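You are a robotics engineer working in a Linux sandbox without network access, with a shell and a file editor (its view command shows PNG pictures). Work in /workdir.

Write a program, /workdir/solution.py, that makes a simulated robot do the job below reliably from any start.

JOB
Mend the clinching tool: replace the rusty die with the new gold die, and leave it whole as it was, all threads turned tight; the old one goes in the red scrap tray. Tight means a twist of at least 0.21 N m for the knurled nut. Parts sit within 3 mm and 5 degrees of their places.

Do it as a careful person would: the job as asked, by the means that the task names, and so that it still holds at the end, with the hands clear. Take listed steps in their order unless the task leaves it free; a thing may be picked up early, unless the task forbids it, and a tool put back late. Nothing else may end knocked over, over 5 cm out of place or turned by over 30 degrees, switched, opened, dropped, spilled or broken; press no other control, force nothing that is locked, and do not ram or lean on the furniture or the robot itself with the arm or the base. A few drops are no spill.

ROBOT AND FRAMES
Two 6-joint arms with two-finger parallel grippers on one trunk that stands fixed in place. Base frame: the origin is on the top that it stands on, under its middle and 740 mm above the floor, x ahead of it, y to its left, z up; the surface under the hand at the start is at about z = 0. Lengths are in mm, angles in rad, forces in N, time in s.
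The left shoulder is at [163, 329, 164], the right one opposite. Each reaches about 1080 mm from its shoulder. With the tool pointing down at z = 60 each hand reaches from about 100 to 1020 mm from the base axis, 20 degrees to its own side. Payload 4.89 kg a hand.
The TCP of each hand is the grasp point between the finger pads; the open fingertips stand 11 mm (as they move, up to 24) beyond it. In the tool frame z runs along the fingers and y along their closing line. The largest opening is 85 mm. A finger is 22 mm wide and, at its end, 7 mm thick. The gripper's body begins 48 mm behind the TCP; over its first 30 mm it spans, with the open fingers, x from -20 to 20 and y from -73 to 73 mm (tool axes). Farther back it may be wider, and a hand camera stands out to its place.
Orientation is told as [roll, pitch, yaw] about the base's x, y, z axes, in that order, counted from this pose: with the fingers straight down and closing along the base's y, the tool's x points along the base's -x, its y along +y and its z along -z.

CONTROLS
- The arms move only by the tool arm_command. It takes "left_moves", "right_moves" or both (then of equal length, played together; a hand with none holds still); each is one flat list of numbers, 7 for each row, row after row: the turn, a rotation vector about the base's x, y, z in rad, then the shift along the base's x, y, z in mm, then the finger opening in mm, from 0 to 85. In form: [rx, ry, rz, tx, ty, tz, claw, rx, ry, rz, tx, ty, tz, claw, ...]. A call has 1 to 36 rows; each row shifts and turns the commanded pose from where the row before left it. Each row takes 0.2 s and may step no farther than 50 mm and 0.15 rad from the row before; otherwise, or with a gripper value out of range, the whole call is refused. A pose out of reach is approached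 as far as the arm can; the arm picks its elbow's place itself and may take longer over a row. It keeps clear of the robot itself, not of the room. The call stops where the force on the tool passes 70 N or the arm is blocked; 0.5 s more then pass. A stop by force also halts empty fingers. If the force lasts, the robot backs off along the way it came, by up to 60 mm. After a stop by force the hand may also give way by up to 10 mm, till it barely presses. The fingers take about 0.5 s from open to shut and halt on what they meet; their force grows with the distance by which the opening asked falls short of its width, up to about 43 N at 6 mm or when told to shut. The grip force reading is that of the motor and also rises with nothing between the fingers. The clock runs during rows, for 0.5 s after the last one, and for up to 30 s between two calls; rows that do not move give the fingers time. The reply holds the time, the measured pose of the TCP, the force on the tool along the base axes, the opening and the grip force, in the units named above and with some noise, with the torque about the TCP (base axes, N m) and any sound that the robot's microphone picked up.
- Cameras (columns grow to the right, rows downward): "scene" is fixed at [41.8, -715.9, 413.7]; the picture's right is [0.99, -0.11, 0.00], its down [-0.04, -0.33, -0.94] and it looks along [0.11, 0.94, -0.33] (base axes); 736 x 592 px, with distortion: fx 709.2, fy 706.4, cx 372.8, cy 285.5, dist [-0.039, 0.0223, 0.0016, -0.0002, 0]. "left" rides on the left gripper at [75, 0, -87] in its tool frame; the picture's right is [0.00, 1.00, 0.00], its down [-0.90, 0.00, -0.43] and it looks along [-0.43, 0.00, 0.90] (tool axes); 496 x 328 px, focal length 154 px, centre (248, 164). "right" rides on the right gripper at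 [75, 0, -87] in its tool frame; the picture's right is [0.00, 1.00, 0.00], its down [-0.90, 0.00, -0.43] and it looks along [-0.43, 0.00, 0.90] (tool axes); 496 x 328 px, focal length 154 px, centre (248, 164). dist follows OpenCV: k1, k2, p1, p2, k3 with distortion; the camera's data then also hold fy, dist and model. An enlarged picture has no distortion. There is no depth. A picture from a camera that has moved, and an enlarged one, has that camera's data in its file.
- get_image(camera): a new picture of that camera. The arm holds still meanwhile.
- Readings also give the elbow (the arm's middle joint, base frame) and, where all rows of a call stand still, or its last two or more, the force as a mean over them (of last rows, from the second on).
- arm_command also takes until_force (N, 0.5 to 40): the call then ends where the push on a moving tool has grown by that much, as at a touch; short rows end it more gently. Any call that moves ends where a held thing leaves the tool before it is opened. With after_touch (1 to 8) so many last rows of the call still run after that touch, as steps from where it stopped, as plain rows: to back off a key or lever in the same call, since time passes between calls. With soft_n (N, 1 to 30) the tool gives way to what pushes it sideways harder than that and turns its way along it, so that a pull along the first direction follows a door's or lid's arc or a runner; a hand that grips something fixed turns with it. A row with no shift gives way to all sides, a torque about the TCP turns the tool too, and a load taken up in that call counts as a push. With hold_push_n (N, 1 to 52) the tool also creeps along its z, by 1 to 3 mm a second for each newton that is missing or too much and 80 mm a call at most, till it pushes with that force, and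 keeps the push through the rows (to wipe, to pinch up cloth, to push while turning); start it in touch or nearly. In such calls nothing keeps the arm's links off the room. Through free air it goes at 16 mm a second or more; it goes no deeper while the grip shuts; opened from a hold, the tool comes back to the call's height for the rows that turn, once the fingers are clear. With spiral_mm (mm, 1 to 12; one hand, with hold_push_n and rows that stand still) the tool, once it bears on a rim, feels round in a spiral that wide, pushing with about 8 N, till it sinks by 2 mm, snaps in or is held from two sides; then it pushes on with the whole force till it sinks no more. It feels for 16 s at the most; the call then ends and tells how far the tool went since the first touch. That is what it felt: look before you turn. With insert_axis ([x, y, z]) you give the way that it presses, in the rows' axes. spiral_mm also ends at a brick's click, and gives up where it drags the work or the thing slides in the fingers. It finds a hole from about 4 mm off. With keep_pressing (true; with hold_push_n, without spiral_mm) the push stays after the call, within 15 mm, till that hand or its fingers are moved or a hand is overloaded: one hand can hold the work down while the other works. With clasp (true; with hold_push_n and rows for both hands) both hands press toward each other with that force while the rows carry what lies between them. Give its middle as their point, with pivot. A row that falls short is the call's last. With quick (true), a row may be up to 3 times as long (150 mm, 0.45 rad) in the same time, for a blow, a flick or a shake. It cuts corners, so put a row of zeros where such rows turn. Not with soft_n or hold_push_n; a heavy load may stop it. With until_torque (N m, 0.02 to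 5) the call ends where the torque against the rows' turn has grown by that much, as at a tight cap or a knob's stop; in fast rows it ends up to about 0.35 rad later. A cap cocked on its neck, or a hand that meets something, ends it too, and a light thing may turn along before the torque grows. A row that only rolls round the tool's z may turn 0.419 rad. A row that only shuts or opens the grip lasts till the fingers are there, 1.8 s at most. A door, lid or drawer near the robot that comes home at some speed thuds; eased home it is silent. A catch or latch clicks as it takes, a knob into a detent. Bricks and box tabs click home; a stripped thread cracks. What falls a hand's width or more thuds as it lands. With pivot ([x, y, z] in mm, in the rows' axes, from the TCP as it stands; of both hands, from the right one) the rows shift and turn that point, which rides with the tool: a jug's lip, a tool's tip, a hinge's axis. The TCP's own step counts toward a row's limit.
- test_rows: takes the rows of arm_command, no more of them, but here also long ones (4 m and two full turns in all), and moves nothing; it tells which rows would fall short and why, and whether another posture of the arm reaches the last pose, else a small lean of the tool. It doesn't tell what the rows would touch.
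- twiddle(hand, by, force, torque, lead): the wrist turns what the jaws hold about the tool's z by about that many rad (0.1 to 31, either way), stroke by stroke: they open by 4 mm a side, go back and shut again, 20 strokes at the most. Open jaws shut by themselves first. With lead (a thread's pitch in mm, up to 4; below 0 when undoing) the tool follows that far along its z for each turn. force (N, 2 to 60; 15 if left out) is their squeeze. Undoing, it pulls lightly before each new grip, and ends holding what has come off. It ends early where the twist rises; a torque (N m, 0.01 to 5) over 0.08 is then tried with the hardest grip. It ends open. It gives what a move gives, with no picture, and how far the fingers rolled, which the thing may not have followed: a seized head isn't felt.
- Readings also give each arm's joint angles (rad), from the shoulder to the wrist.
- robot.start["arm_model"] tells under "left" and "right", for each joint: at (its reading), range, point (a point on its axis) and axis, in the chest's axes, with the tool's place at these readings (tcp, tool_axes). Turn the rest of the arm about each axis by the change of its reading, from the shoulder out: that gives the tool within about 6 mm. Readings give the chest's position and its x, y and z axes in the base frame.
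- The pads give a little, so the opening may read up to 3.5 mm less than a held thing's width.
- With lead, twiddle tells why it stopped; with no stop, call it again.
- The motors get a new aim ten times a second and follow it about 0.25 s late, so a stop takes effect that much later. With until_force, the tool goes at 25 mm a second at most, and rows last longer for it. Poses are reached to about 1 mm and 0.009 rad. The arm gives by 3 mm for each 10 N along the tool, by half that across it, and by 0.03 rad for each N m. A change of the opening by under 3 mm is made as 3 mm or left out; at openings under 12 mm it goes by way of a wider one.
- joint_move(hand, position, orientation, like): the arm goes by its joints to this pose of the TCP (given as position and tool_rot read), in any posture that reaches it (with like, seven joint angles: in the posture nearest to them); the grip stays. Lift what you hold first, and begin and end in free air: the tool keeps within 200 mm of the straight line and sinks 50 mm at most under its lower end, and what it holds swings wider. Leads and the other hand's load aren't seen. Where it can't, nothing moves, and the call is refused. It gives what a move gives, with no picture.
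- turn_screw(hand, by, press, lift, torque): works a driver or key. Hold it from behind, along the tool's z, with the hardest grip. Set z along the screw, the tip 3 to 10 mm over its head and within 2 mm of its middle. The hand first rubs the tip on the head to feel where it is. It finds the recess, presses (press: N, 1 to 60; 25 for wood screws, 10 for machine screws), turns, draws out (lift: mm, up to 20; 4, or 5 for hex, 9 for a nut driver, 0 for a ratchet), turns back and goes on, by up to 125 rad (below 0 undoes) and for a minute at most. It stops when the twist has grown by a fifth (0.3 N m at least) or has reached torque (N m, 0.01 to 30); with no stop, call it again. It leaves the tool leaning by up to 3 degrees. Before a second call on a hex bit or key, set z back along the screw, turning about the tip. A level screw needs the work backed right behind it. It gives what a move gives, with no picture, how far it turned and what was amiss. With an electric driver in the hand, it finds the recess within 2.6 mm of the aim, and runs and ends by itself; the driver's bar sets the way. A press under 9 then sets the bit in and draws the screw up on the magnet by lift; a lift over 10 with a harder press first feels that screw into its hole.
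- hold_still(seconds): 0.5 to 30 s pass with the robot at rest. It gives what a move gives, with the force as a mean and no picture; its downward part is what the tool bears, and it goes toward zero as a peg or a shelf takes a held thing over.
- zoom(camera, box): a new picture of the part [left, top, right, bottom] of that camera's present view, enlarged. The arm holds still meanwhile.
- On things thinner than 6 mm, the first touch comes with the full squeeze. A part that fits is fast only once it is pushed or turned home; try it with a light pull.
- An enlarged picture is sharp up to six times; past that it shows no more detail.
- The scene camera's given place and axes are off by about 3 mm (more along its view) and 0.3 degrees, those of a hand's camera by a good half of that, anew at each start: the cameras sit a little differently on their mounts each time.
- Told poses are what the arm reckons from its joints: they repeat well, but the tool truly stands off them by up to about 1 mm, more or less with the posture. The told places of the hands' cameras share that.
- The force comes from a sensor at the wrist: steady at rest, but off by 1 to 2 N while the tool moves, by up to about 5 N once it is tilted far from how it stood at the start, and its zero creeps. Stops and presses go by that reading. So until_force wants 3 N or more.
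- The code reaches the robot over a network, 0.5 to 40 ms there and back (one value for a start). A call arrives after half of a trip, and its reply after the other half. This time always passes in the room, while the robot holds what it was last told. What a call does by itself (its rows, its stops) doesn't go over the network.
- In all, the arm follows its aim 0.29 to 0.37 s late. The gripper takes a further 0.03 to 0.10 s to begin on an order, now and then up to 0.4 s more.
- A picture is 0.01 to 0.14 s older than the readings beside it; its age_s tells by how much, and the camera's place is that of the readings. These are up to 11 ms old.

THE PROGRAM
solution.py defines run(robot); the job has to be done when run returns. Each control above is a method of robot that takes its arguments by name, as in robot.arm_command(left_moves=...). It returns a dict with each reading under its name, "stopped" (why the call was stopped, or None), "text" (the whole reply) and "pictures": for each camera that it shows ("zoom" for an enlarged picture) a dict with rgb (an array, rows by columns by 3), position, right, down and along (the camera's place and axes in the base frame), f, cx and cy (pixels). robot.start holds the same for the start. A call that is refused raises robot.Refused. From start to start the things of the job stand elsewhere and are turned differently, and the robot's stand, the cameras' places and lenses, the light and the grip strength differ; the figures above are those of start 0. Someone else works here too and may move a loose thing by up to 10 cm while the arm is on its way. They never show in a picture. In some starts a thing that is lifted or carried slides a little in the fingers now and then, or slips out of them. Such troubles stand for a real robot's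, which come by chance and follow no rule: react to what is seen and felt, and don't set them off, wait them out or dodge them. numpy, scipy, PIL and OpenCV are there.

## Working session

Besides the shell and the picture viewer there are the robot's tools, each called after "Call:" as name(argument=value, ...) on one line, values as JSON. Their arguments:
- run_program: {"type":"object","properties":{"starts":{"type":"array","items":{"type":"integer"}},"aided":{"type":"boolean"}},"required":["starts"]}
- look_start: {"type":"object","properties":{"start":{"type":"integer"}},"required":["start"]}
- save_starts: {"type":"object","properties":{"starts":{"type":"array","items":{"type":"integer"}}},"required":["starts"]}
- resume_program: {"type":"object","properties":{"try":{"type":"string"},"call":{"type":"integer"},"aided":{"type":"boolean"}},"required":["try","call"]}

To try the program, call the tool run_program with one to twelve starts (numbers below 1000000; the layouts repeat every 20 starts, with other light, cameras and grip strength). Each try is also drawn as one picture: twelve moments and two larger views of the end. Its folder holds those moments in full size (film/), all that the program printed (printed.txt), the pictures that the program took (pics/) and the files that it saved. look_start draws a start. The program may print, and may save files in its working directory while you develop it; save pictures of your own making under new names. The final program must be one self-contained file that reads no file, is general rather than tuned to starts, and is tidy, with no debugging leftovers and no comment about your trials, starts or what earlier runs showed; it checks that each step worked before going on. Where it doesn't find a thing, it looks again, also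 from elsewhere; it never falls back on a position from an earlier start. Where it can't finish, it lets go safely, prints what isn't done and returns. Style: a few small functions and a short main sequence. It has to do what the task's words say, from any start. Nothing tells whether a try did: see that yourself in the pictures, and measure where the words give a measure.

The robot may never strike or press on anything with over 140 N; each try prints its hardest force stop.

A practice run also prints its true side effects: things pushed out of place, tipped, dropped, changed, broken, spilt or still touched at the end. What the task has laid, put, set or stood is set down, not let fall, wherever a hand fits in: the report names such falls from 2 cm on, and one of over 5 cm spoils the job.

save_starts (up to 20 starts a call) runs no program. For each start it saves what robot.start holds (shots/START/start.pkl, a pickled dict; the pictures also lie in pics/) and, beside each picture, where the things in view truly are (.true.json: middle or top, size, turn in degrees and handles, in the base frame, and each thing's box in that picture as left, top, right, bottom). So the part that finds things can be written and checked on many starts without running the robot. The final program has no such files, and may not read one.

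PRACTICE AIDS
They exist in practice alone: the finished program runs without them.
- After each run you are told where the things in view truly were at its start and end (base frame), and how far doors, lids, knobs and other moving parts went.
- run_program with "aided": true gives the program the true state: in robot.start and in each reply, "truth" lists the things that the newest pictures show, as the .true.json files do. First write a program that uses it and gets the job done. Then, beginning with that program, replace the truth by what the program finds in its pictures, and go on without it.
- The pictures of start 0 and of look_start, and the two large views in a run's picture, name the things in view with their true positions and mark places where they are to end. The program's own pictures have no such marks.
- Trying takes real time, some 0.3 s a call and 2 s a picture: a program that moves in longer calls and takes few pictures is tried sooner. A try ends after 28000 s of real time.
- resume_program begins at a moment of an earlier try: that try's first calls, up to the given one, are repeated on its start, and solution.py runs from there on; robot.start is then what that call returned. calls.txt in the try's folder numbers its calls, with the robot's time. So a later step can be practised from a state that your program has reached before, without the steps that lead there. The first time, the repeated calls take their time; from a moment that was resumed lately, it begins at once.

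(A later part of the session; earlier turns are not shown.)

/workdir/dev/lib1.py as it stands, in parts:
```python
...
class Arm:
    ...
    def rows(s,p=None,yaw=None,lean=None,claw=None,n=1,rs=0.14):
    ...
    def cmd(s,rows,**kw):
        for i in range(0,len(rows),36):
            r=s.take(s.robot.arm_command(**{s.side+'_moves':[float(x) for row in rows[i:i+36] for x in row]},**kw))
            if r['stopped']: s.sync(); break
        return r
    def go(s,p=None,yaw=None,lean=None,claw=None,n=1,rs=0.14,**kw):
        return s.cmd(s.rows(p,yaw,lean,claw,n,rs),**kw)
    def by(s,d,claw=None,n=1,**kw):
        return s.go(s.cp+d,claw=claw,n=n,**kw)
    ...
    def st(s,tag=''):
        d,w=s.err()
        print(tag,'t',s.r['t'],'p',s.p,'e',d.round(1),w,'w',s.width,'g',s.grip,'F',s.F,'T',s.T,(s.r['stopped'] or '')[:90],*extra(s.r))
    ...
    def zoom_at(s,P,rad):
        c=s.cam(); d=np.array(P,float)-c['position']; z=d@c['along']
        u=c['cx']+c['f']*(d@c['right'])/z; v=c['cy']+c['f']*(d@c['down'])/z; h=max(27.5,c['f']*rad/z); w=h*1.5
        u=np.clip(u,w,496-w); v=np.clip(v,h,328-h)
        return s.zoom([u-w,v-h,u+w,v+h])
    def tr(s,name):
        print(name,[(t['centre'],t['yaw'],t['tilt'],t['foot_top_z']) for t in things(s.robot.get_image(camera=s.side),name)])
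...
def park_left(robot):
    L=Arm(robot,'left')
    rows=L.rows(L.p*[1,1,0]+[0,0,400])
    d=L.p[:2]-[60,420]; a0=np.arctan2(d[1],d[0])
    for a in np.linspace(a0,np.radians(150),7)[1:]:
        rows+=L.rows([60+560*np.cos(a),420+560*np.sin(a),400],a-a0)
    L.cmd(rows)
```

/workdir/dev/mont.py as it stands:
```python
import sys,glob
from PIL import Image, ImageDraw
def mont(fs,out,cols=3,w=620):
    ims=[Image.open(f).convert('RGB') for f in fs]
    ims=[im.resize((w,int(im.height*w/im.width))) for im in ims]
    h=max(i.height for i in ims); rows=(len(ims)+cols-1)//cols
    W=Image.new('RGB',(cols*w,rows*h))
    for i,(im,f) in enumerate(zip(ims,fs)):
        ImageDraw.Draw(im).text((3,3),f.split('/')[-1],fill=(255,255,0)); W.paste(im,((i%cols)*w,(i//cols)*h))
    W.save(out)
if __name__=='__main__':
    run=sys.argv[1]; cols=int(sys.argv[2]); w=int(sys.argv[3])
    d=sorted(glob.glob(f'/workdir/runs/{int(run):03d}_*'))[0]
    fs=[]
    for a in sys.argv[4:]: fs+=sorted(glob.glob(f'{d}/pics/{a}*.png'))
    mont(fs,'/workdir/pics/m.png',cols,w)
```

View /workdir/pics/m.png

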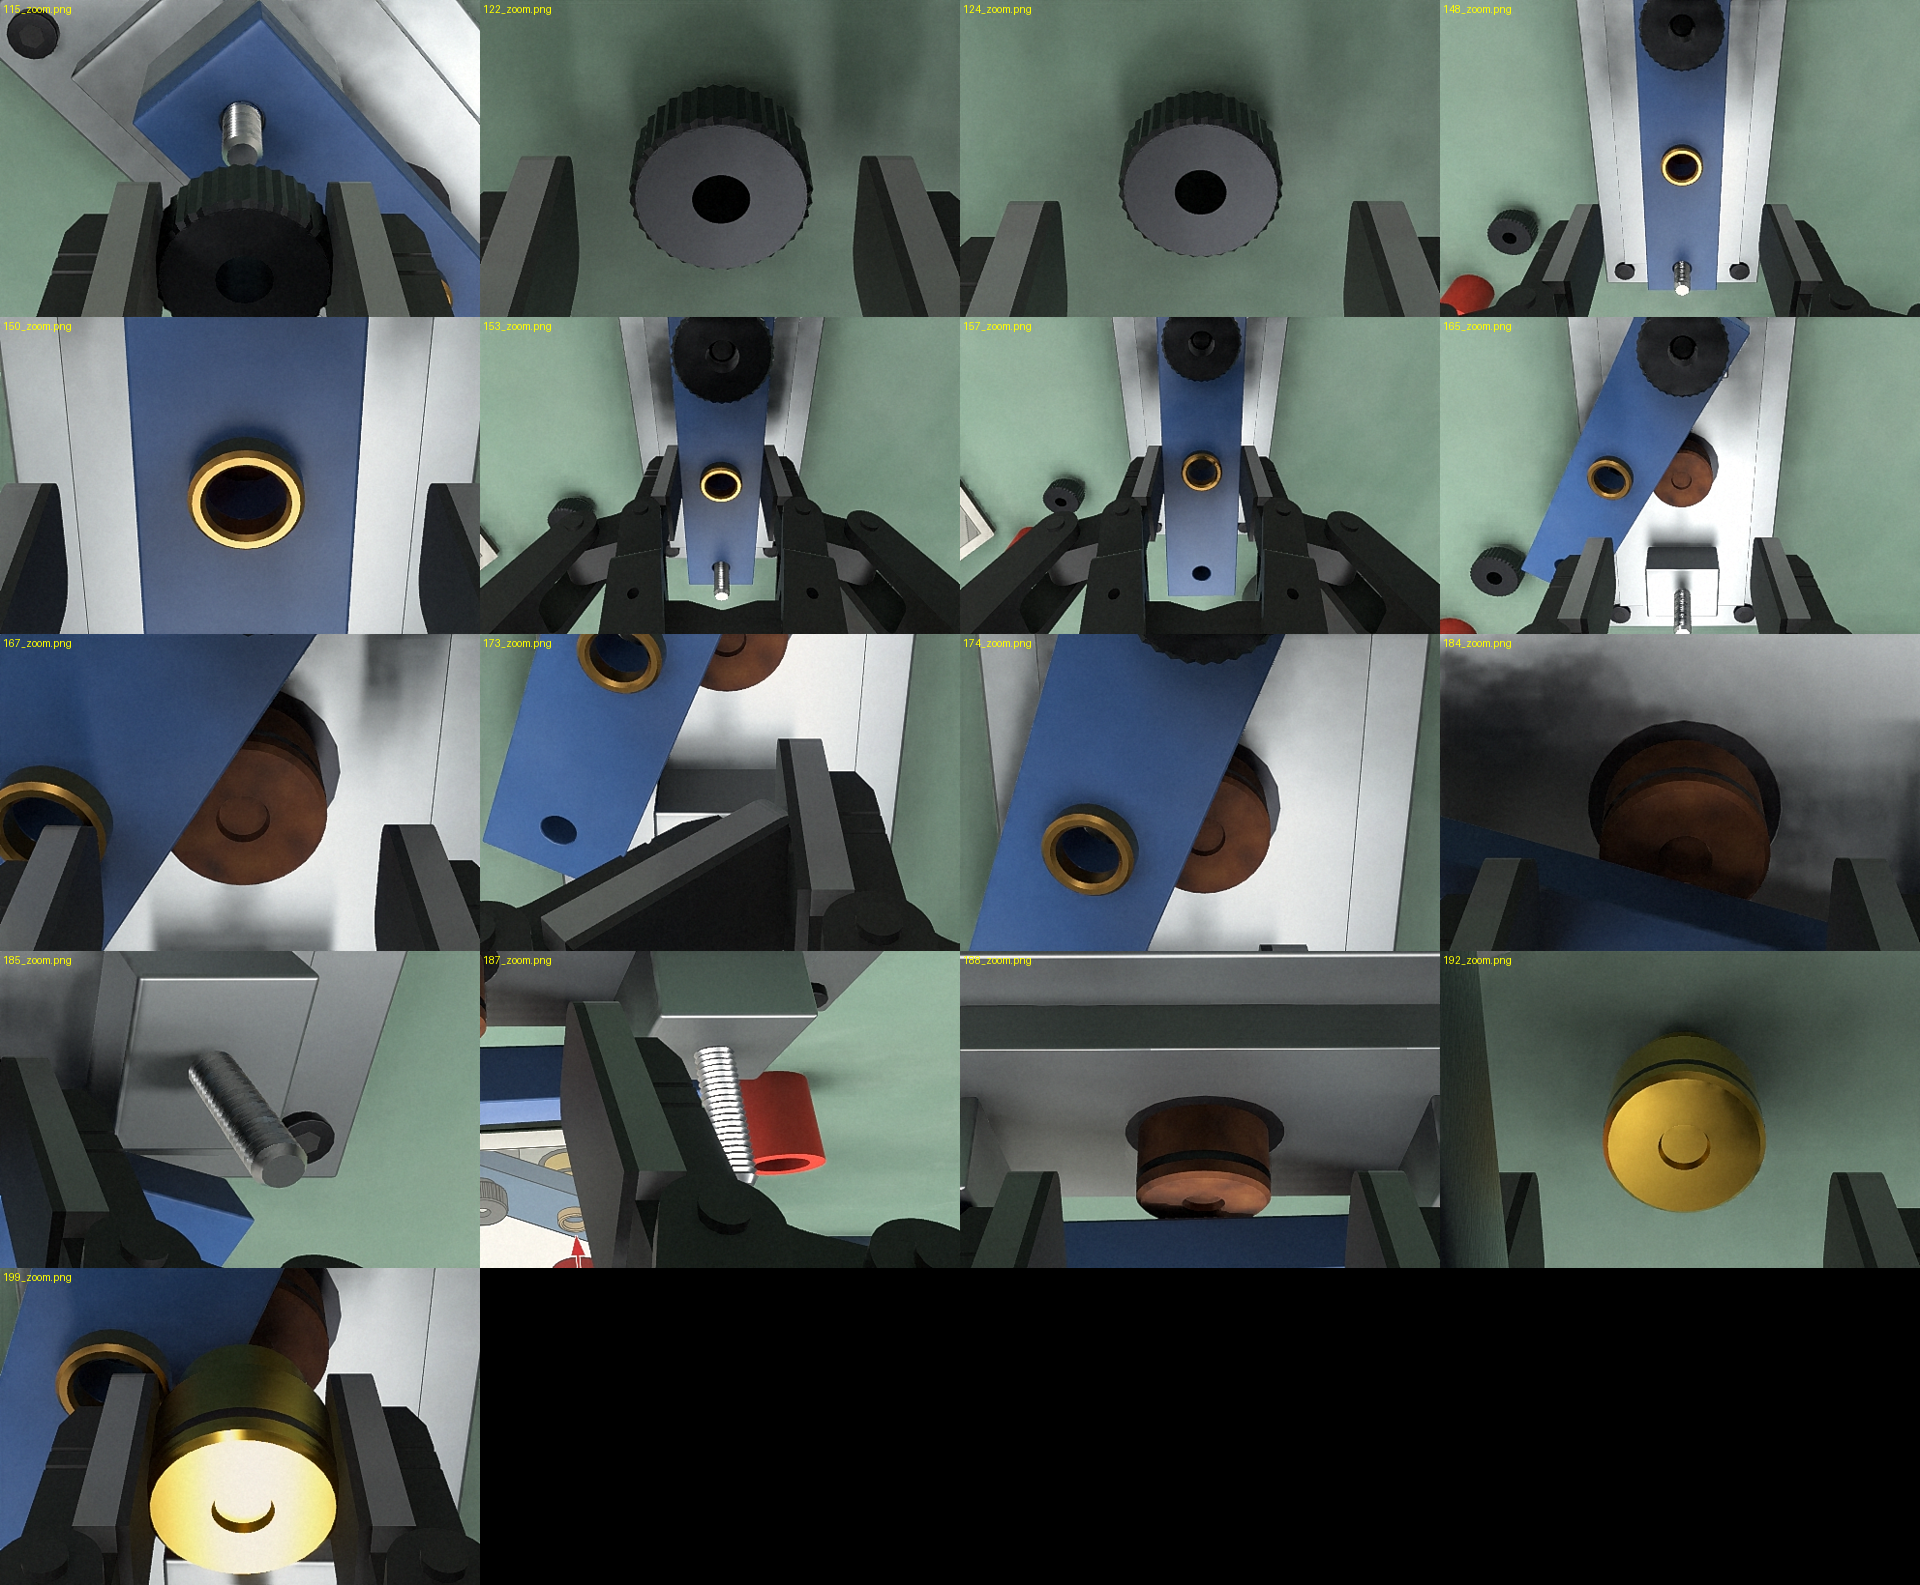

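```bash
cd /workdir; awk '$2>136 && $2<144 || $2>194 && $2<200' runs/010_start0/calls.txt; cat > dev/e8.py <<'E'
def setdown(A,P,z,claw=42):
    A.go([P[0],P[1],A.cp[2]]); A.go([P[0],P[1],z+6]); A.by([0,0,-12],n=6,until_force=4); A.st('set'); A.go(claw=claw)
def run(robot):
    A=Arm(robot,'right')
    C=np.array([180,200,0.]); N=C+[0,-60,0]
    A.go(claw=38); A.go(N+[0,0,90],-1.6,0,rs=.41); A.go(claw=0); A.go(N+[0,0,90.6],1.57,rs=.41)
    A.by([0,0,25],n=5,until_force=8); A.st('off')
    A.go(A.cp*[1,1,0]+[0,0,125],1.57)
    setdown(A,[285,220],26); A.go([285,220,125])
    A.go(C+[0,0,125],1.57,claw=52); A.go(C+[0,0,68]); A.go(claw=0); A.st('bridge')
    A.by([0,0,30],n=8,until_force=10); A.st('lift'); A.by([0,0,20]); A.zoom_at(A.p+[0,0,-10],70)
    setdown(A,[290,100],24,52); A.tr('guide bridge'); A.go([290,100,70]); A.zoom_at([290,100,12],70); A.go([290,100,125])
    A.go(C+[0,0,125],1.57,claw=42); A.go(C+[0,0,48]); A.go(claw=0); A.st('die')
    A.by([0,0,15],n=8,until_force=15); A.st('lift'); A.by([0,0,60]); A.zoom_at(A.p+[0,0,-20],25)
    setdown(A,[167,-113],38); A.go([167,-113,160]); A.tr('rusty die')
    A.go(C+[0,0,125],0); A.go(C+[0,0,70],0); A.zoom_at(C+[0,0,20],25); A.go(C+[0,0,125],1.57); A.zoom_at(C+[0,0,40],70); A.go(C+[0,0,150],0,0)
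    A.go([86,44,170]); A.go([86,44,33]); A.go(claw=0); A.st('gold'); A.go([86,44,170])
    A.go(C+[0,0,150],1.57); A.go(C+[0,0,60]); A.by([0,0,-18],n=9,until_force=6); A.st('ins'); A.tr('gold die')
    A.by([0,0,-4],n=4,until_force=15); A.st('push'); A.tr('gold die')
    A.go(claw=52); A.go(C+[0,0,125]); A.tr('gold die')
    A.go([290,100,125]); A.go([290,100,24.5]); A.go(claw=0); A.go([290,100,120]); A.go(C+[0,0,120]); A.go(C+[0,0,100]); A.by([0,0,-38],n=10,until_force=8); A.st('bridge on'); A.tr('guide bridge')
    A.go(claw=52); A.go(C+[0,0,125],claw=42)
    A.go([285,220,125]); A.go([285,220,26]); A.go(claw=0); A.go([285,220,125]); A.go(N+[0,0,125],4.0); A.go(N+[0,0,102]); A.by([0,0,-16],n=8,until_force=5); A.st('nut on'); A.tr('knurled nut')
    for k in range(9):
        z=A.p[2]
        A.go(N+[0,0,z-1.8],-1.6,rs=.41,until_torque=0.12); A.st('turn'); print(A.rpy[2]); A.tr('knurled nut')
        if A.r['stopped']: break
        A.cmd(A.rows(claw=38)+A.rows(N+[0,0,A.p[2]],4.0,rs=.41)+A.rows(claw=0))
    for k in range(8):
        A.go(yaw=A.yaw-0.05); A.by([0,0,0],n=2); A.st('tight'); print(A.rpy[2])
        if abs(A.T[2])>0.45: break
    A.tr('knurled nut')
E
cat dev/lib1.py dev/e8.py > solution.py
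```

```text
93 139.1 s arm_command
94 140.3 s arm_command
95 141.8 s arm_command
96 142.9 s arm_command
109 194.6 s arm_command
110 198.3 s arm_command
111 199.3 s arm_command
```

Call:
resume_program(try="runs/010_start0", call=110, aided=true)

```text
start 0: the program ran to its end; ended at 320 s after 108 calls; force stops 8, the hardest at 78 N; side effects: none; picture: runs/011_start0/film.png
truly, at the start (base frame, mm): gold die middle [86.0, 44.0, 13.0], turned -21.0 degrees; guide bridge middle [180.0, 200.0, 53.0], turned -90.0 degrees; red spring sleeve middle [180.0, 200.0, 71.0], turned -90.0 degrees; punch middle [180.0, 200.0, 70.0], turned -90.0 degrees; knurled nut middle [180.0, 260.0, 65.0], turned -90.0 degrees; knurled nut middle [180.0, 140.0, 65.0], turned -90.0 degrees; red scrap tray top [167.0, -113.0, 4.0], turned -52.0 degrees; leaflet middle [489.0, 129.0, 133.0], turned -80.0 degrees; parts block middle [260.0, 580.0, 13.0], turned -90.0 degrees; red scrap tray middle [167.0, -113.0, 18.0], turned -52.0 degrees
truly, at the end (base frame, mm): gold die middle [181.0, 202.0, 74.0], turned 63.0 degrees; guide bridge middle [180.0, 201.0, 53.0], turned -91.0 degrees; red spring sleeve middle [330.0, 330.0, 15.0], turned -90.0 degrees; punch middle [260.0, 504.0, 33.0], turned -90.0 degrees; knurled nut middle [286.0, 270.0, 9.0], turned -143.0 degrees; knurled nut middle [180.0, 140.0, 66.0], turned -42.0 degrees; rusty die middle [180.0, 200.0, 27.0], turned -90.0 degrees; red scrap tray top [167.0, -113.0, 4.0], turned -52.0 degrees; red scrap tray middle [167.0, -113.0, 18.0], turned -52.0 degrees; leaflet middle [490.0, 128.0, 133.0], turned -80.0 degrees
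([286.0, 270.0, 9.0], -143.0, 0, [0.0, 17.0]), ([180.0, 140.0, 66.0], 2.0, 0, [58.0, 75.0])]
turn t 290.5 p [178.9 140.4  98.8] e [ 1.1 -0.4 -1.2] [ 0.003 -0.005  0.006] w 0.0 g 34.1 F [-2.1 -0.6  1.9] T [ 0.11 -0.12  0.01]  stops so far: 8, the hardest at 78 N
-1.606
knurled nut [([286.0, 270.0, 9.0], -143.0, 0, [0.0, 17.0]), ([180.0, 140.0, 66.0], -15.0, 0, [58.0, 75.0])]
turn t 299.0 p [179.1 140.6  98.6] e [ 0.9 -0.6 -0.7] [ 0.003 -0.004  0.   ] w 0.0 g 34.7 F [ 0.  -0.2 -0.8] T [ 0.01 -0.02 -0.01]  stops so far: 8, the hardest at 78 N
-1.6
knurled nut [([286.0, 270.0, 9.0], -143.0, 0, [0.0, 17.0]), ([180.0, 140.0, 66.0], -28.0, 0, [57.0, 74.0])]
turn t 304.8 p [179.3 140.8  98.5] e [0. 0. 0.] [0. 0. 0.] w 0.0 g 32.8 F [-0.4  0.6  1.6] T [ 0.14 -0.14  0.02] stopped in row 2 (right hand): the held thing left the tool; the commanded pose is now the stops so far: 8, the hardest at 78 N
-2.995
knurled nut [([286.0, 270.0, 9.0], -143.0, 0, [0.0, 17.0]), ([180.0, 140.0, 66.0], -42.0, 0, [57.0, 74.0])]
tight t 306.8 p [179.2 140.7  98.5] e [0.1 0.1 0. ] [-0.002 -0.    -0.001] w 0.0 g 34.6 F [-0.8 -0.9 -0.6] T [ 0.11 -0.12  0.  ]  stops so far: 8, the hardest at 78 N
-3.044
tight t 308.7 p [179.2 140.7  98.5] e [0.1 0.1 0. ] [-0.002 -0.    -0.002] w 0.0 g 34.5 F [-0.8 -1.1  0.4] T [ 0.15 -0.1  -0.01]  stops so far: 8, the hardest at 78 N
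-3.093
tight t 310.7 p [179.2 140.7  98.5] e [0.1 0.1 0. ] [-0.002  0.     0.002] w 0.0 g 34.2 F [ 0.2 -0.6 -0.7] T [0.09 0.01 0.01]  stops so far: 8, the hardest at 78 N
3.136
tight t 312.6 p [179.3 140.7  98.5] e [0.  0.1 0. ] [-0.002  0.    -0.001] w 0.0 g 34.7 F [ 0.3 -0.6 -0.6] T [0.09 0.03 0.  ]  stops so far: 8, the hardest at 78 N
3.089
tight t 314.6 p [179.3 140.7  98.5] e [0.  0.1 0. ] [-0.002  0.     0.003] w 0.0 g 34.9 F [-0.6 -0.9 -0.5] T [ 0.12 -0.1  -0.01]  stops so far: 8, the hardest at 78 N
3.035
tight t 316.5 p [179.3 140.7  98.5] e [0.  0.1 0. ] [-0.002  0.    -0.003] w 0.0 g 34.6 F [-0.7 -0.4 -0.1] T [ 0.06 -0.1   0.  ]  stops so far: 8, the hardest at 78 N
2.991
tight t 318.5 p [179.3 140.7  98.5] e [0.  0.1 0. ] [-0.002  0.     0.001] w 0.0 g 34.4 F [-0.3 -0.8 -0.1] T [ 0.08 -0.06  0.  ]  stops so far: 8, the hardest at 78 N
2.937
tight t 320.4 p [179.3 140.8  98.5] e [0. 0. 0.] [-0.003  0.001 -0.006] w 0.0 g 34.1 F [-0.1 -0.7 -0.7] T [ 0.07 -0.02 -0.01]  stops so far: 8, the hardest at 78 N
2.894
knurled nut [([286.0, 270.0, 9.0], -143.0, 0, [0.0, 17.0]), ([180.0, 140.0, 66.0], -42.0, 0, [57.0, 74.0])]
```

```bash
cd /workdir; sed 's/stopped in row/STOP/; s/(right hand): the//; s/ e \[[^]]*\] \[[^]]*\]//; s/knurled nut//' runs/011_start0/printed.txt | cut -c1-150 | head -28; python3 dev/mont.py 11 3 496 '*zoom'
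```

```text
off t 181.5 p [179.7 140.5  89.4] w 27.9 g 43.1 F [-0.7 -0.1 -0.7] T [ 0.09 -0.13  0.  ] STOP 3  force on the tool changed by as much as was asked; th
set t 186.8 p [284.7 219.8  24.5] w 0.0 g 35.2 F [-0.5  0.   0.4] T [ 0.02 -0.07 -0.01] STOP 6  force on the tool changed by as much as was asked; the
bridge t 193.0 p [180.3 199.6  67.9] w 36.0 g 42.3 F [-0.2 -0.6 -0.5] T [ 0.1  -0.07  0.03]  stops so far: 1, the hardest at 70 N
lift t 194.3 p [180.1 199.8  69.5] w 36.0 g 43.2 F [-0.3  0.3 -5.1] T [ 0.17 -0.07 -0.01] STOP 4  force on the tool changed by as much as was asked; t
set t 198.3 p [181.2 186.7  75.3] w 36.0 g 43.1 F [-4.  -4.  -1.7] T [ 0.05 -0.15  0.1 ] STOP 3  force on the tool changed by as much as was asked; th
guide bridge [([181.0, 200.0, 61.0], -90.0, 7, [44.0, 78.0])]
die t 206.0 p [179.2 198.7  48.4] w 35.7 g 42.3 F [ 0.8 -1.7  3.2] T [ 0.15 -0.01 -0.06]  stops so far: 5, the hardest at 78 N
lift t 208.5 p [179.3 199.   56.1] w 35.7 g 42.6 F [-1.5 -1.1 -1.9] T [-0.23 -0.18 -0.08] STOP 8  force on the tool changed by as much as was asked; t
set t 212.1 p [179.2 190.5  67.6] w 36.0 g 42.8 F [-1.9  2.  -0.5] T [-0.14  0.03 -0.01] STOP 1  force on the tool changed by as much as was asked; th
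rusty die []
gold t 227.5 p [86.1 43.6 33.3] w 27.9 g 42.6 F [-0.4 -0.9  0.4] T [ 0.07 -0.07 -0.01]  stops so far: 8, the hardest at 78 N
ins t 234.3 p [180.6 203.1  80. ] w 27.3 g 42.6 F [-0.5 -0.3  1.5] T [ 0.01 -0.05  0.01] STOP 3  force on the tool changed by as much as was asked; th
gold die [([181.0, 201.0, 74.0], 63.0, 0, [61.0, 87.0])]
push t 235.8 p [180.6 203.2  80. ] w 27.3 g 42.7 F [-1.1 -2.6 10.7] T [-0.13  0.03 -0.02]  stops so far: 8, the hardest at 78 N
gold die [([181.0, 201.0, 74.0], 63.0, 0, [61.0, 87.0])]
gold die [([181.0, 201.0, 74.0], 63.0, 0, [61.0, 87.0])]
bridge on t 248.0 p [180.1 200.6 111.3] w 0.0 g 32.5 F [-0.5  0.1  0.6] T [ 0.13 -0.11  0.01] STOP 3  force on the tool changed by as much as was aske
guide bridge [([180.0, 201.0, 53.0], -91.0, 0, [44.0, 61.0])]
nut on t 261.4 p [180.8 140.3  99.8] w 0.0 g 35.1 F [-0.3 -1.   0.6] T [ 0.12 -0.05 -0.01] STOP 4  force on the tool changed by as much as was asked; 
 [([286.0, 270.0, 9.0], -143.0, 0, [0.0, 17.0]), ([180.0, 140.0, 67.0], -77.0, 0, [59.0, 76.0])]
turn t 264.9 p [178.2 140.4  99.1] w 0.0 g 34.5 F [-2.8 -1.1  3. ] T [ 0.17 -0.03  0.01]  stops so far: 8, the hardest at 78 N
-1.606
 [([286.0, 270.0, 9.0], -143.0, 0, [0.0, 17.0]), ([180.0, 140.0, 67.0], 143.0, 0, [58.0, 75.0])]
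turn t 273.9 p [179.2 140.6  98.9] w 0.0 g 34.9 F [-1.8 -0.6  2.4] T [0.09 0.05 0.  ]  stops so far: 8, the hardest at 78 N
-1.602
 [([286.0, 270.0, 9.0], -143.0, 0, [0.0, 17.0]), ([180.0, 140.0, 66.0], 43.0, 0, [58.0, 75.0])]
turn t 282.1 p [178.8 140.9  98.8] w 0.0 g 34.2 F [-2.2 -0.5  2.2] T [ 0.08 -0.13  0.03]  stops so far: 8, the hardest at 78 N
-1.604
```

View /workdir/pics/m.png

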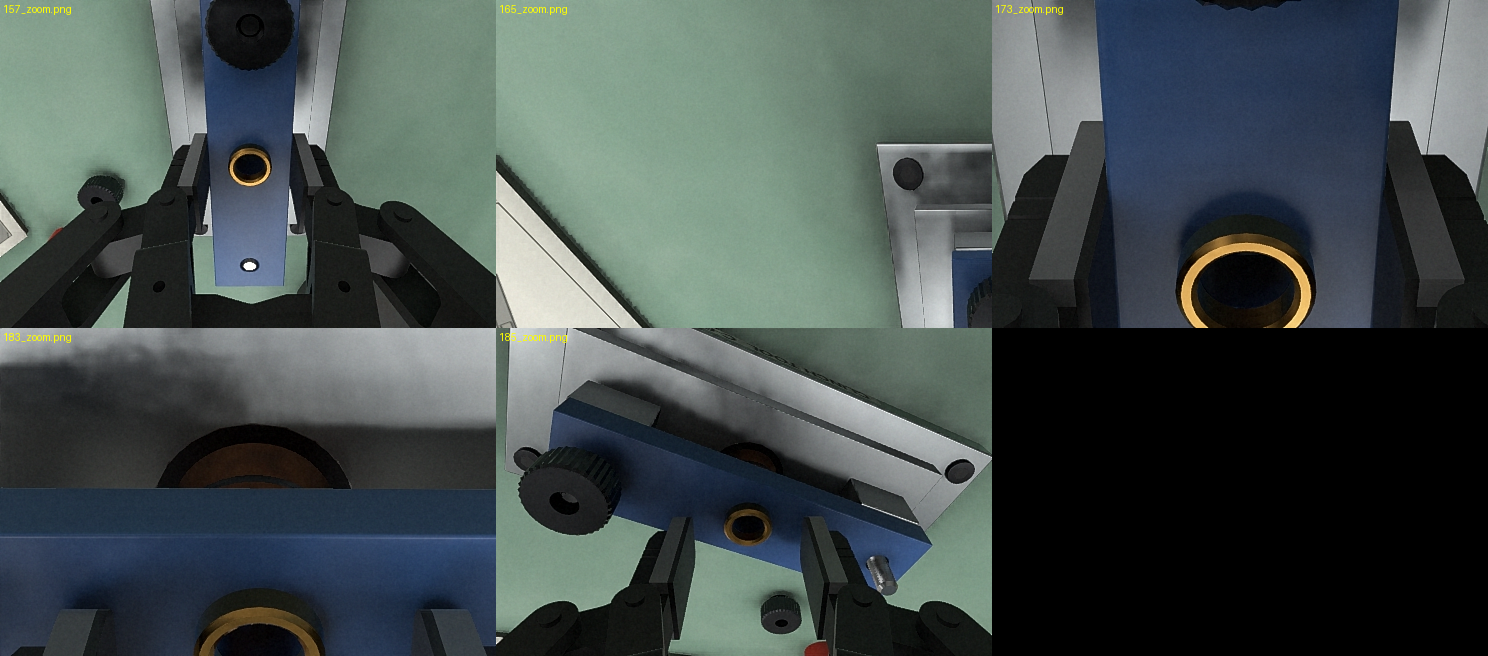

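```bash
cd /workdir; awk '$1>=91 && $1<=115' runs/011_start0/calls.txt | tr '\n' ';'; echo; awk '$1>=91 && $1<=111' runs/010_start0/calls.txt | tr '\n' ';'; grep -m2 -o 'held thing left.*' runs/011_start0/printed.txt
```

```text
91 134.8 s arm_command;92 134.8 s zoom;93 139.1 s arm_command;94 140.3 s arm_command;95 141.6 s arm_command;96 143.1 s arm_command;97 144.6 s arm_command;98 144.7 s zoom;99 145.5 s arm_command;100 145.6 s zoom;101 146.6 s arm_command;102 151.9 s arm_command;103 152.8 s arm_command;104 159.7 s arm_command;105 165.2 s arm_command;106 167.6 s arm_command;107 168.7 s arm_command;108 169.8 s arm_command;109 170.9 s arm_command;110 171.9 s arm_command;111 173.2 s arm_command;112 176.9 s arm_command;113 178.0 s arm_command;114 180.5 s arm_command;115 181.5 s arm_command;
91 134.8 s arm_command;92 134.8 s zoom;93 139.1 s arm_command;94 140.3 s arm_command;95 141.8 s arm_command;96 142.9 s arm_command;97 144.5 s arm_command;98 144.5 s zoom;99 145.4 s arm_command;100 145.4 s zoom;101 146.5 s arm_command;102 151.8 s arm_command;103 152.6 s arm_command;104 159.6 s arm_command;105 166.5 s arm_command;106 173.6 s arm_command;107 180.7 s arm_command;108 187.5 s arm_command;109 194.6 s arm_command;110 198.3 s arm_command;111 199.3 s arm_command;held thing left the tool; the commanded pose is now the stops so far: 8, the hardest at 78 N
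```

```bash
cd /workdir; cat > dev/e9.py <<'E'
import json
def run(robot):
    park_left(robot)
    A=Arm(robot,'right'); T={}
    def note(r):
        for t in r['truth']:
            if 'centre' in t and t['name']!='knurled nut': T[t['name']]=t
        return r
    def shot(name,p): pickle.dump(p,open(name+'.pkl','wb'))
    note(robot.start)
    A.go(A.p*[1,1,0]+[0,0,350]); A.go([380,100,350],0,0); shot('sB',note(robot.get_image(camera='right'))['pictures']['right'])
    A.go([200,100,350]); shot('sA',note(robot.get_image(camera='right'))['pictures']['right'])
    C=np.array(T['guide bridge']['centre'])*[1,1,0]
    A.go(C+[0,0,300]); A.go(C+[0,0,145]); shot('c0',A.zoom_at(C+[0,0,60],62))
    A.go(yaw=np.pi,rs=.41); shot('c1',A.zoom_at(C+[0,0,60],62))
    A.go(C+[0,0,135],1.35,-0.3); shot('punch',A.zoom_at(C+[0,0,92],25))
    H=np.array(T['parts block']['centre'])*[1,1,0]+[0,-75,26]
    A.go(C+[0,0,170]); A.go(H+[0,-20,130]); A.go(H+[0,-10,70]); shot('hole',A.zoom_at(H,25)); A.go(H+[0,-20,150])
    G=np.array(T['gold die']['centre'])*[1,1,0]
    A.go(C+[0,0,200],1.35,0); A.go(G+[0,0,200]); shot('gfar',A.zoom_at(G+[0,0,13],60))
    if G[0]<340 and G[0]>100: A.go(G+[0,0,75]); shot('gold',A.zoom_at(G+[0,0,20],25))
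    json.dump(T,open('T.json','w'))
E
cat dev/lib1.py dev/e9.py > solution.py
```

```text
(no output)
```

Call:
run_program(starts=[22,26,29,30,33,34], aided=true)

```text
start 22: the program ran to its end; ended at 34 s after 24 calls; force stops 0; side effects: none; picture: runs/012_start22/film.png
truly, at the start (base frame, mm): guide bridge middle [280.0, 50.0, 53.0], turned -90.0 degrees; red spring sleeve middle [280.0, 50.0, 71.0], turned -90.0 degrees; punch middle [280.0, 50.0, 70.0], turned -90.0 degrees; knurled nut middle [280.0, 110.0, 65.0], turned -90.0 degrees; knurled nut middle [280.0, -10.0, 65.0], turned -90.0 degrees; rusty die middle [280.0, 50.0, 27.0], turned -90.0 degrees; red scrap tray top [418.0, -339.0, 4.0], turned -53.0 degrees; leaflet middle [483.0, 50.0, 133.0], turned -87.0 degrees; red scrap tray middle [418.0, -339.0, 18.0], turned -53.0 degrees; parts block middle [360.0, 430.0, 13.0], turned -90.0 degrees
truly, at the end (base frame, mm): gold die middle [176.0, 104.0, 13.0], turned -127.0 degrees; guide bridge middle [280.0, 50.0, 53.0], turned -90.0 degrees; red spring sleeve middle [280.0, 50.0, 71.0], turned -90.0 degrees; punch middle [280.0, 50.0, 70.0], turned -90.0 degrees; knurled nut middle [280.0, 110.0, 65.0], turned -90.0 degrees; knurled nut middle [280.0, -10.0, 65.0], turned -90.0 degrees; rusty die middle [280.0, 50.0, 27.0], turned -90.0 degrees; leaflet middle [483.0, 50.0, 133.0], turned -87.0 degrees; parts block middle [360.0, 430.0, 13.0], turned -90.0 degrees

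start 26: the program ran to its end; ended at 31 s after 22 calls; force stops 0; side effects: none; picture: runs/012_start26/film.png
truly, at the start (base frame, mm): gold die middle [421.0, 174.0, 13.0], turned -71.0 degrees; guide bridge middle [280.0, 150.0, 53.0], turned -90.0 degrees; red spring sleeve middle [280.0, 150.0, 71.0], turned -90.0 degrees; punch middle [280.0, 150.0, 70.0], turned -90.0 degrees; knurled nut middle [280.0, 210.0, 65.0], turned -90.0 degrees; knurled nut middle [280.0, 90.0, 65.0], turned -90.0 degrees; red scrap tray top [297.0, -169.0, 4.0], turned -103.0 degrees; leaflet middle [570.0, 28.0, 133.0], turned -87.0 degrees; parts block middle [360.0, 530.0, 13.0], turned -90.0 degrees; red scrap tray middle [297.0, -169.0, 18.0], turned -103.0 degrees
truly, at the end (base frame, mm): gold die middle [421.0, 174.0, 13.0], turned -71.0 degrees; guide bridge middle [280.0, 150.0, 53.0], turned -90.0 degrees; red spring sleeve middle [280.0, 150.0, 71.0], turned -90.0 degrees; punch middle [280.0, 150.0, 70.0], turned -90.0 degrees; knurled nut middle [280.0, 210.0, 65.0], turned -90.0 degrees; knurled nut middle [280.0, 90.0, 65.0], turned -90.0 degrees; rusty die middle [280.0, 150.0, 27.0], turned -90.0 degrees; red scrap tray top [297.0, -169.0, 4.0], turned -103.0 degrees; leaflet middle [570.0, 28.0, 133.0], turned -87.0 degrees; parts block middle [360.0, 530.0, 13.0], turned -90.0 degrees; red scrap tray middle [297.0, -169.0, 18.0], turned -103.0 degrees

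start 29: the program ran to its end; ended at 31 s after 24 calls; force stops 0; side effects: none; picture: runs/012_start29/film.png
truly, at the start (base frame, mm): gold die middle [193.0, 352.0, 13.0], turned -122.0 degrees; guide bridge middle [230.0, 100.0, 53.0], turned -90.0 degrees; red spring sleeve middle [230.0, 100.0, 71.0], turned -90.0 degrees; punch middle [230.0, 100.0, 70.0], turned -90.0 degrees; knurled nut middle [230.0, 160.0, 65.0], turned -90.0 degrees; knurled nut middle [230.0, 40.0, 65.0], turned -90.0 degrees; red scrap tray top [171.0, -257.0, 4.0], turned -58.0 degrees; leaflet middle [454.0, 65.0, 133.0], turned -85.0 degrees; parts block middle [310.0, 480.0, 13.0], turned -90.0 degrees
truly, at the end (base frame, mm): gold die middle [193.0, 352.0, 13.0], turned -122.0 degrees; guide bridge middle [230.0, 100.0, 53.0], turned -90.0 degrees; red spring sleeve middle [230.0, 100.0, 71.0], turned -90.0 degrees; punch middle [230.0, 100.0, 70.0], turned -90.0 degrees; knurled nut middle [230.0, 160.0, 65.0], turned -90.0 degrees; knurled nut middle [230.0, 40.0, 65.0], turned -90.0 degrees; parts block middle [310.0, 480.0, 13.0], turned -90.0 degrees; leaflet middle [454.0, 65.0, 133.0], turned -85.0 degrees

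start 30: the program ran to its end; ended at 31 s after 21 calls; force stops 0; side effects: none; picture: runs/012_start30/film.png
truly, at the start (base frame, mm): gold die middle [15.0, 276.0, 13.0], turned -108.0 degrees; guide bridge middle [180.0, 100.0, 53.0], turned -90.0 degrees; red spring sleeve middle [180.0, 100.0, 71.0], turned -90.0 degrees; punch middle [180.0, 100.0, 70.0], turned -90.0 degrees; knurled nut middle [180.0, 160.0, 65.0], turned -90.0 degrees; knurled nut middle [180.0, 40.0, 65.0], turned -90.0 degrees; red scrap tray top [218.0, -243.0, 4.0], turned -80.0 degrees; red scrap tray middle [218.0, -243.0, 18.0], turned -80.0 degrees; parts block middle [260.0, 480.0, 13.0], turned -90.0 degrees
truly, at the end (base frame, mm): gold die middle [15.0, 276.0, 13.0], turned -108.0 degrees; guide bridge middle [180.0, 100.0, 53.0], turned -90.0 degrees; red spring sleeve middle [180.0, 100.0, 71.0], turned -90.0 degrees; punch middle [180.0, 100.0, 70.0], turned -90.0 degrees; knurled nut middle [180.0, 160.0, 65.0], turned -90.0 degrees; knurled nut middle [180.0, 40.0, 65.0], turned -90.0 degrees; rusty die middle [180.0, 100.0, 27.0], turned -90.0 degrees; red scrap tray top [218.0, -243.0, 4.0], turned -80.0 degrees; parts block middle [260.0, 480.0, 13.0], turned -90.0 degrees; leaflet middle [375.0, 109.0, 133.0], turned -88.0 degrees

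start 33: the program ran to its end; ended at 34 s after 24 calls; force stops 0; side effects: none; picture: runs/012_start33/film.png
truly, at the start (base frame, mm): gold die middle [201.0, 142.0, 13.0], turned 90.0 degrees; guide bridge middle [180.0, 0.0, 53.0], turned -90.0 degrees; red spring sleeve middle [180.0, 0.0, 71.0], turned -90.0 degrees; punch middle [180.0, 0.0, 70.0], turned -90.0 degrees; knurled nut middle [180.0, 60.0, 65.0], turned -90.0 degrees; knurled nut middle [180.0, -60.0, 65.0], turned -90.0 degrees; red scrap tray top [283.0, -321.0, 4.0], turned -64.0 degrees; leaflet middle [457.0, 64.0, 133.0], turned -77.0 degrees; red scrap tray middle [283.0, -321.0, 18.0], turned -64.0 degrees
truly, at the end (base frame, mm): gold die middle [201.0, 142.0, 13.0], turned 90.0 degrees; guide bridge middle [180.0, 0.0, 53.0], turned -90.0 degrees; red spring sleeve middle [180.0, 0.0, 71.0], turned -90.0 degrees; punch middle [180.0, 0.0, 70.0], turned -90.0 degrees; knurled nut middle [180.0, 60.0, 65.0], turned -90.0 degrees; knurled nut middle [180.0, -60.0, 65.0], turned -90.0 degrees; parts block middle [260.0, 380.0, 13.0], turned -90.0 degrees; leaflet middle [457.0, 64.0, 133.0], turned -77.0 degrees

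start 34: the program ran to its end; ended at 34 s after 24 calls; force stops 0; side effects: none; picture: runs/012_start34/film.png
truly, at the start (base frame, mm): gold die middle [289.0, 242.0, 13.0], turned -129.0 degrees; guide bridge middle [280.0, 0.0, 53.0], turned -90.0 degrees; red spring sleeve middle [280.0, 0.0, 71.0], turned -90.0 degrees; punch middle [280.0, 0.0, 70.0], turned -90.0 degrees; knurled nut middle [280.0, 60.0, 65.0], turned -90.0 degrees; knurled nut middle [280.0, -60.0, 65.0], turned -90.0 degrees; red scrap tray top [232.0, -296.0, 4.0], turned -51.0 degrees; leaflet middle [538.0, -137.0, 133.0], turned -91.0 degrees; parts block middle [360.0, 380.0, 13.0], turned -90.0 degrees
truly, at the end (base frame, mm): gold die middle [289.0, 242.0, 13.0], turned -129.0 degrees; guide bridge middle [280.0, 0.0, 53.0], turned -90.0 degrees; red spring sleeve middle [280.0, 0.0, 71.0], turned -90.0 degrees; punch middle [280.0, 0.0, 70.0], turned -90.0 degrees; knurled nut middle [280.0, 60.0, 65.0], turned -90.0 degrees; knurled nut middle [280.0, -60.0, 65.0], turned -90.0 degrees; red scrap tray top [232.0, -296.0, 4.0], turned -51.0 degrees; parts block middle [360.0, 380.0, 13.0], turned -90.0 degrees; leaflet middle [538.0, -137.0, 133.0], turned -91.0 degrees
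```

```bash
cd /workdir; ls runs | tail -6; ls runs/012*
```

```text
012_start22
012_start26
012_start29
012_start30
012_start33
012_start34
runs/012_start22:
T.json
c0.pkl
c1.pkl
calls.txt
film
film.png
gfar.pkl
gold.pkl
hole.pkl
pics
printed.txt
punch.pkl
sA.pkl
sB.pkl
solution.py

runs/012_start26:
T.json
c0.pkl
c1.pkl
calls.txt
film
film.png
gfar.pkl
hole.pkl
pics
printed.txt
punch.pkl
sA.pkl
sB.pkl
solution.py

runs/012_start29:
T.json
c0.pkl
c1.pkl
calls.txt
film
film.png
gfar.pkl
gold.pkl
hole.pkl
pics
printed.txt
punch.pkl
sA.pkl
sB.pkl
solution.py

runs/012_start30:
T.json
c0.pkl
c1.pkl
calls.txt
film
film.png
gfar.pkl
hole.pkl
pics
printed.txt
punch.pkl
sA.pkl
sB.pkl
solution.py

runs/012_start33:
T.json
c0.pkl
c1.pkl
calls.txt
film
film.png
gfar.pkl
gold.pkl
hole.pkl
pics
printed.txt
punch.pkl
sA.pkl
sB.pkl
solution.py

runs/012_start34:
T.json
c0.pkl
c1.pkl
calls.txt
film
film.png
gfar.pkl
gold.pkl
hole.pkl
pics
printed.txt
punch.pkl
sA.pkl
sB.pkl
solution.py
```

```bash
cd /workdir; python3 -c "
import pickle,glob,numpy as np
from PIL import Image
ds=sorted(glob.glob('runs/012_*'))
W=Image.new('RGB',(4*496,3*328))
for i,d in enumerate(ds):
    for j,n in enumerate(['sA','sB']):
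        k=2*i+j; W.paste(Image.fromarray(pickle.load(open(f'{d}/{n}.pkl','rb'))['rgb']),((k%4)*496,(k//4)*328))
W.save('pics/m.png')
W=Image.new('RGB',(6*300,5*198))
import os
for i,d in enumerate(ds):
    for j,n in enumerate(['c0','c1','punch','hole','gold']):
        f=f'{d}/{n}.pkl'
        if not os.path.exists(f): f=f'{d}/gfar.pkl'
        W.paste(Image.fromarray(pickle.load(open(f,'rb'))['rgb']).resize((300,198)),(i*300,j*198))
W.save('pics/m2.png')
"
```

```text
(no output)
```

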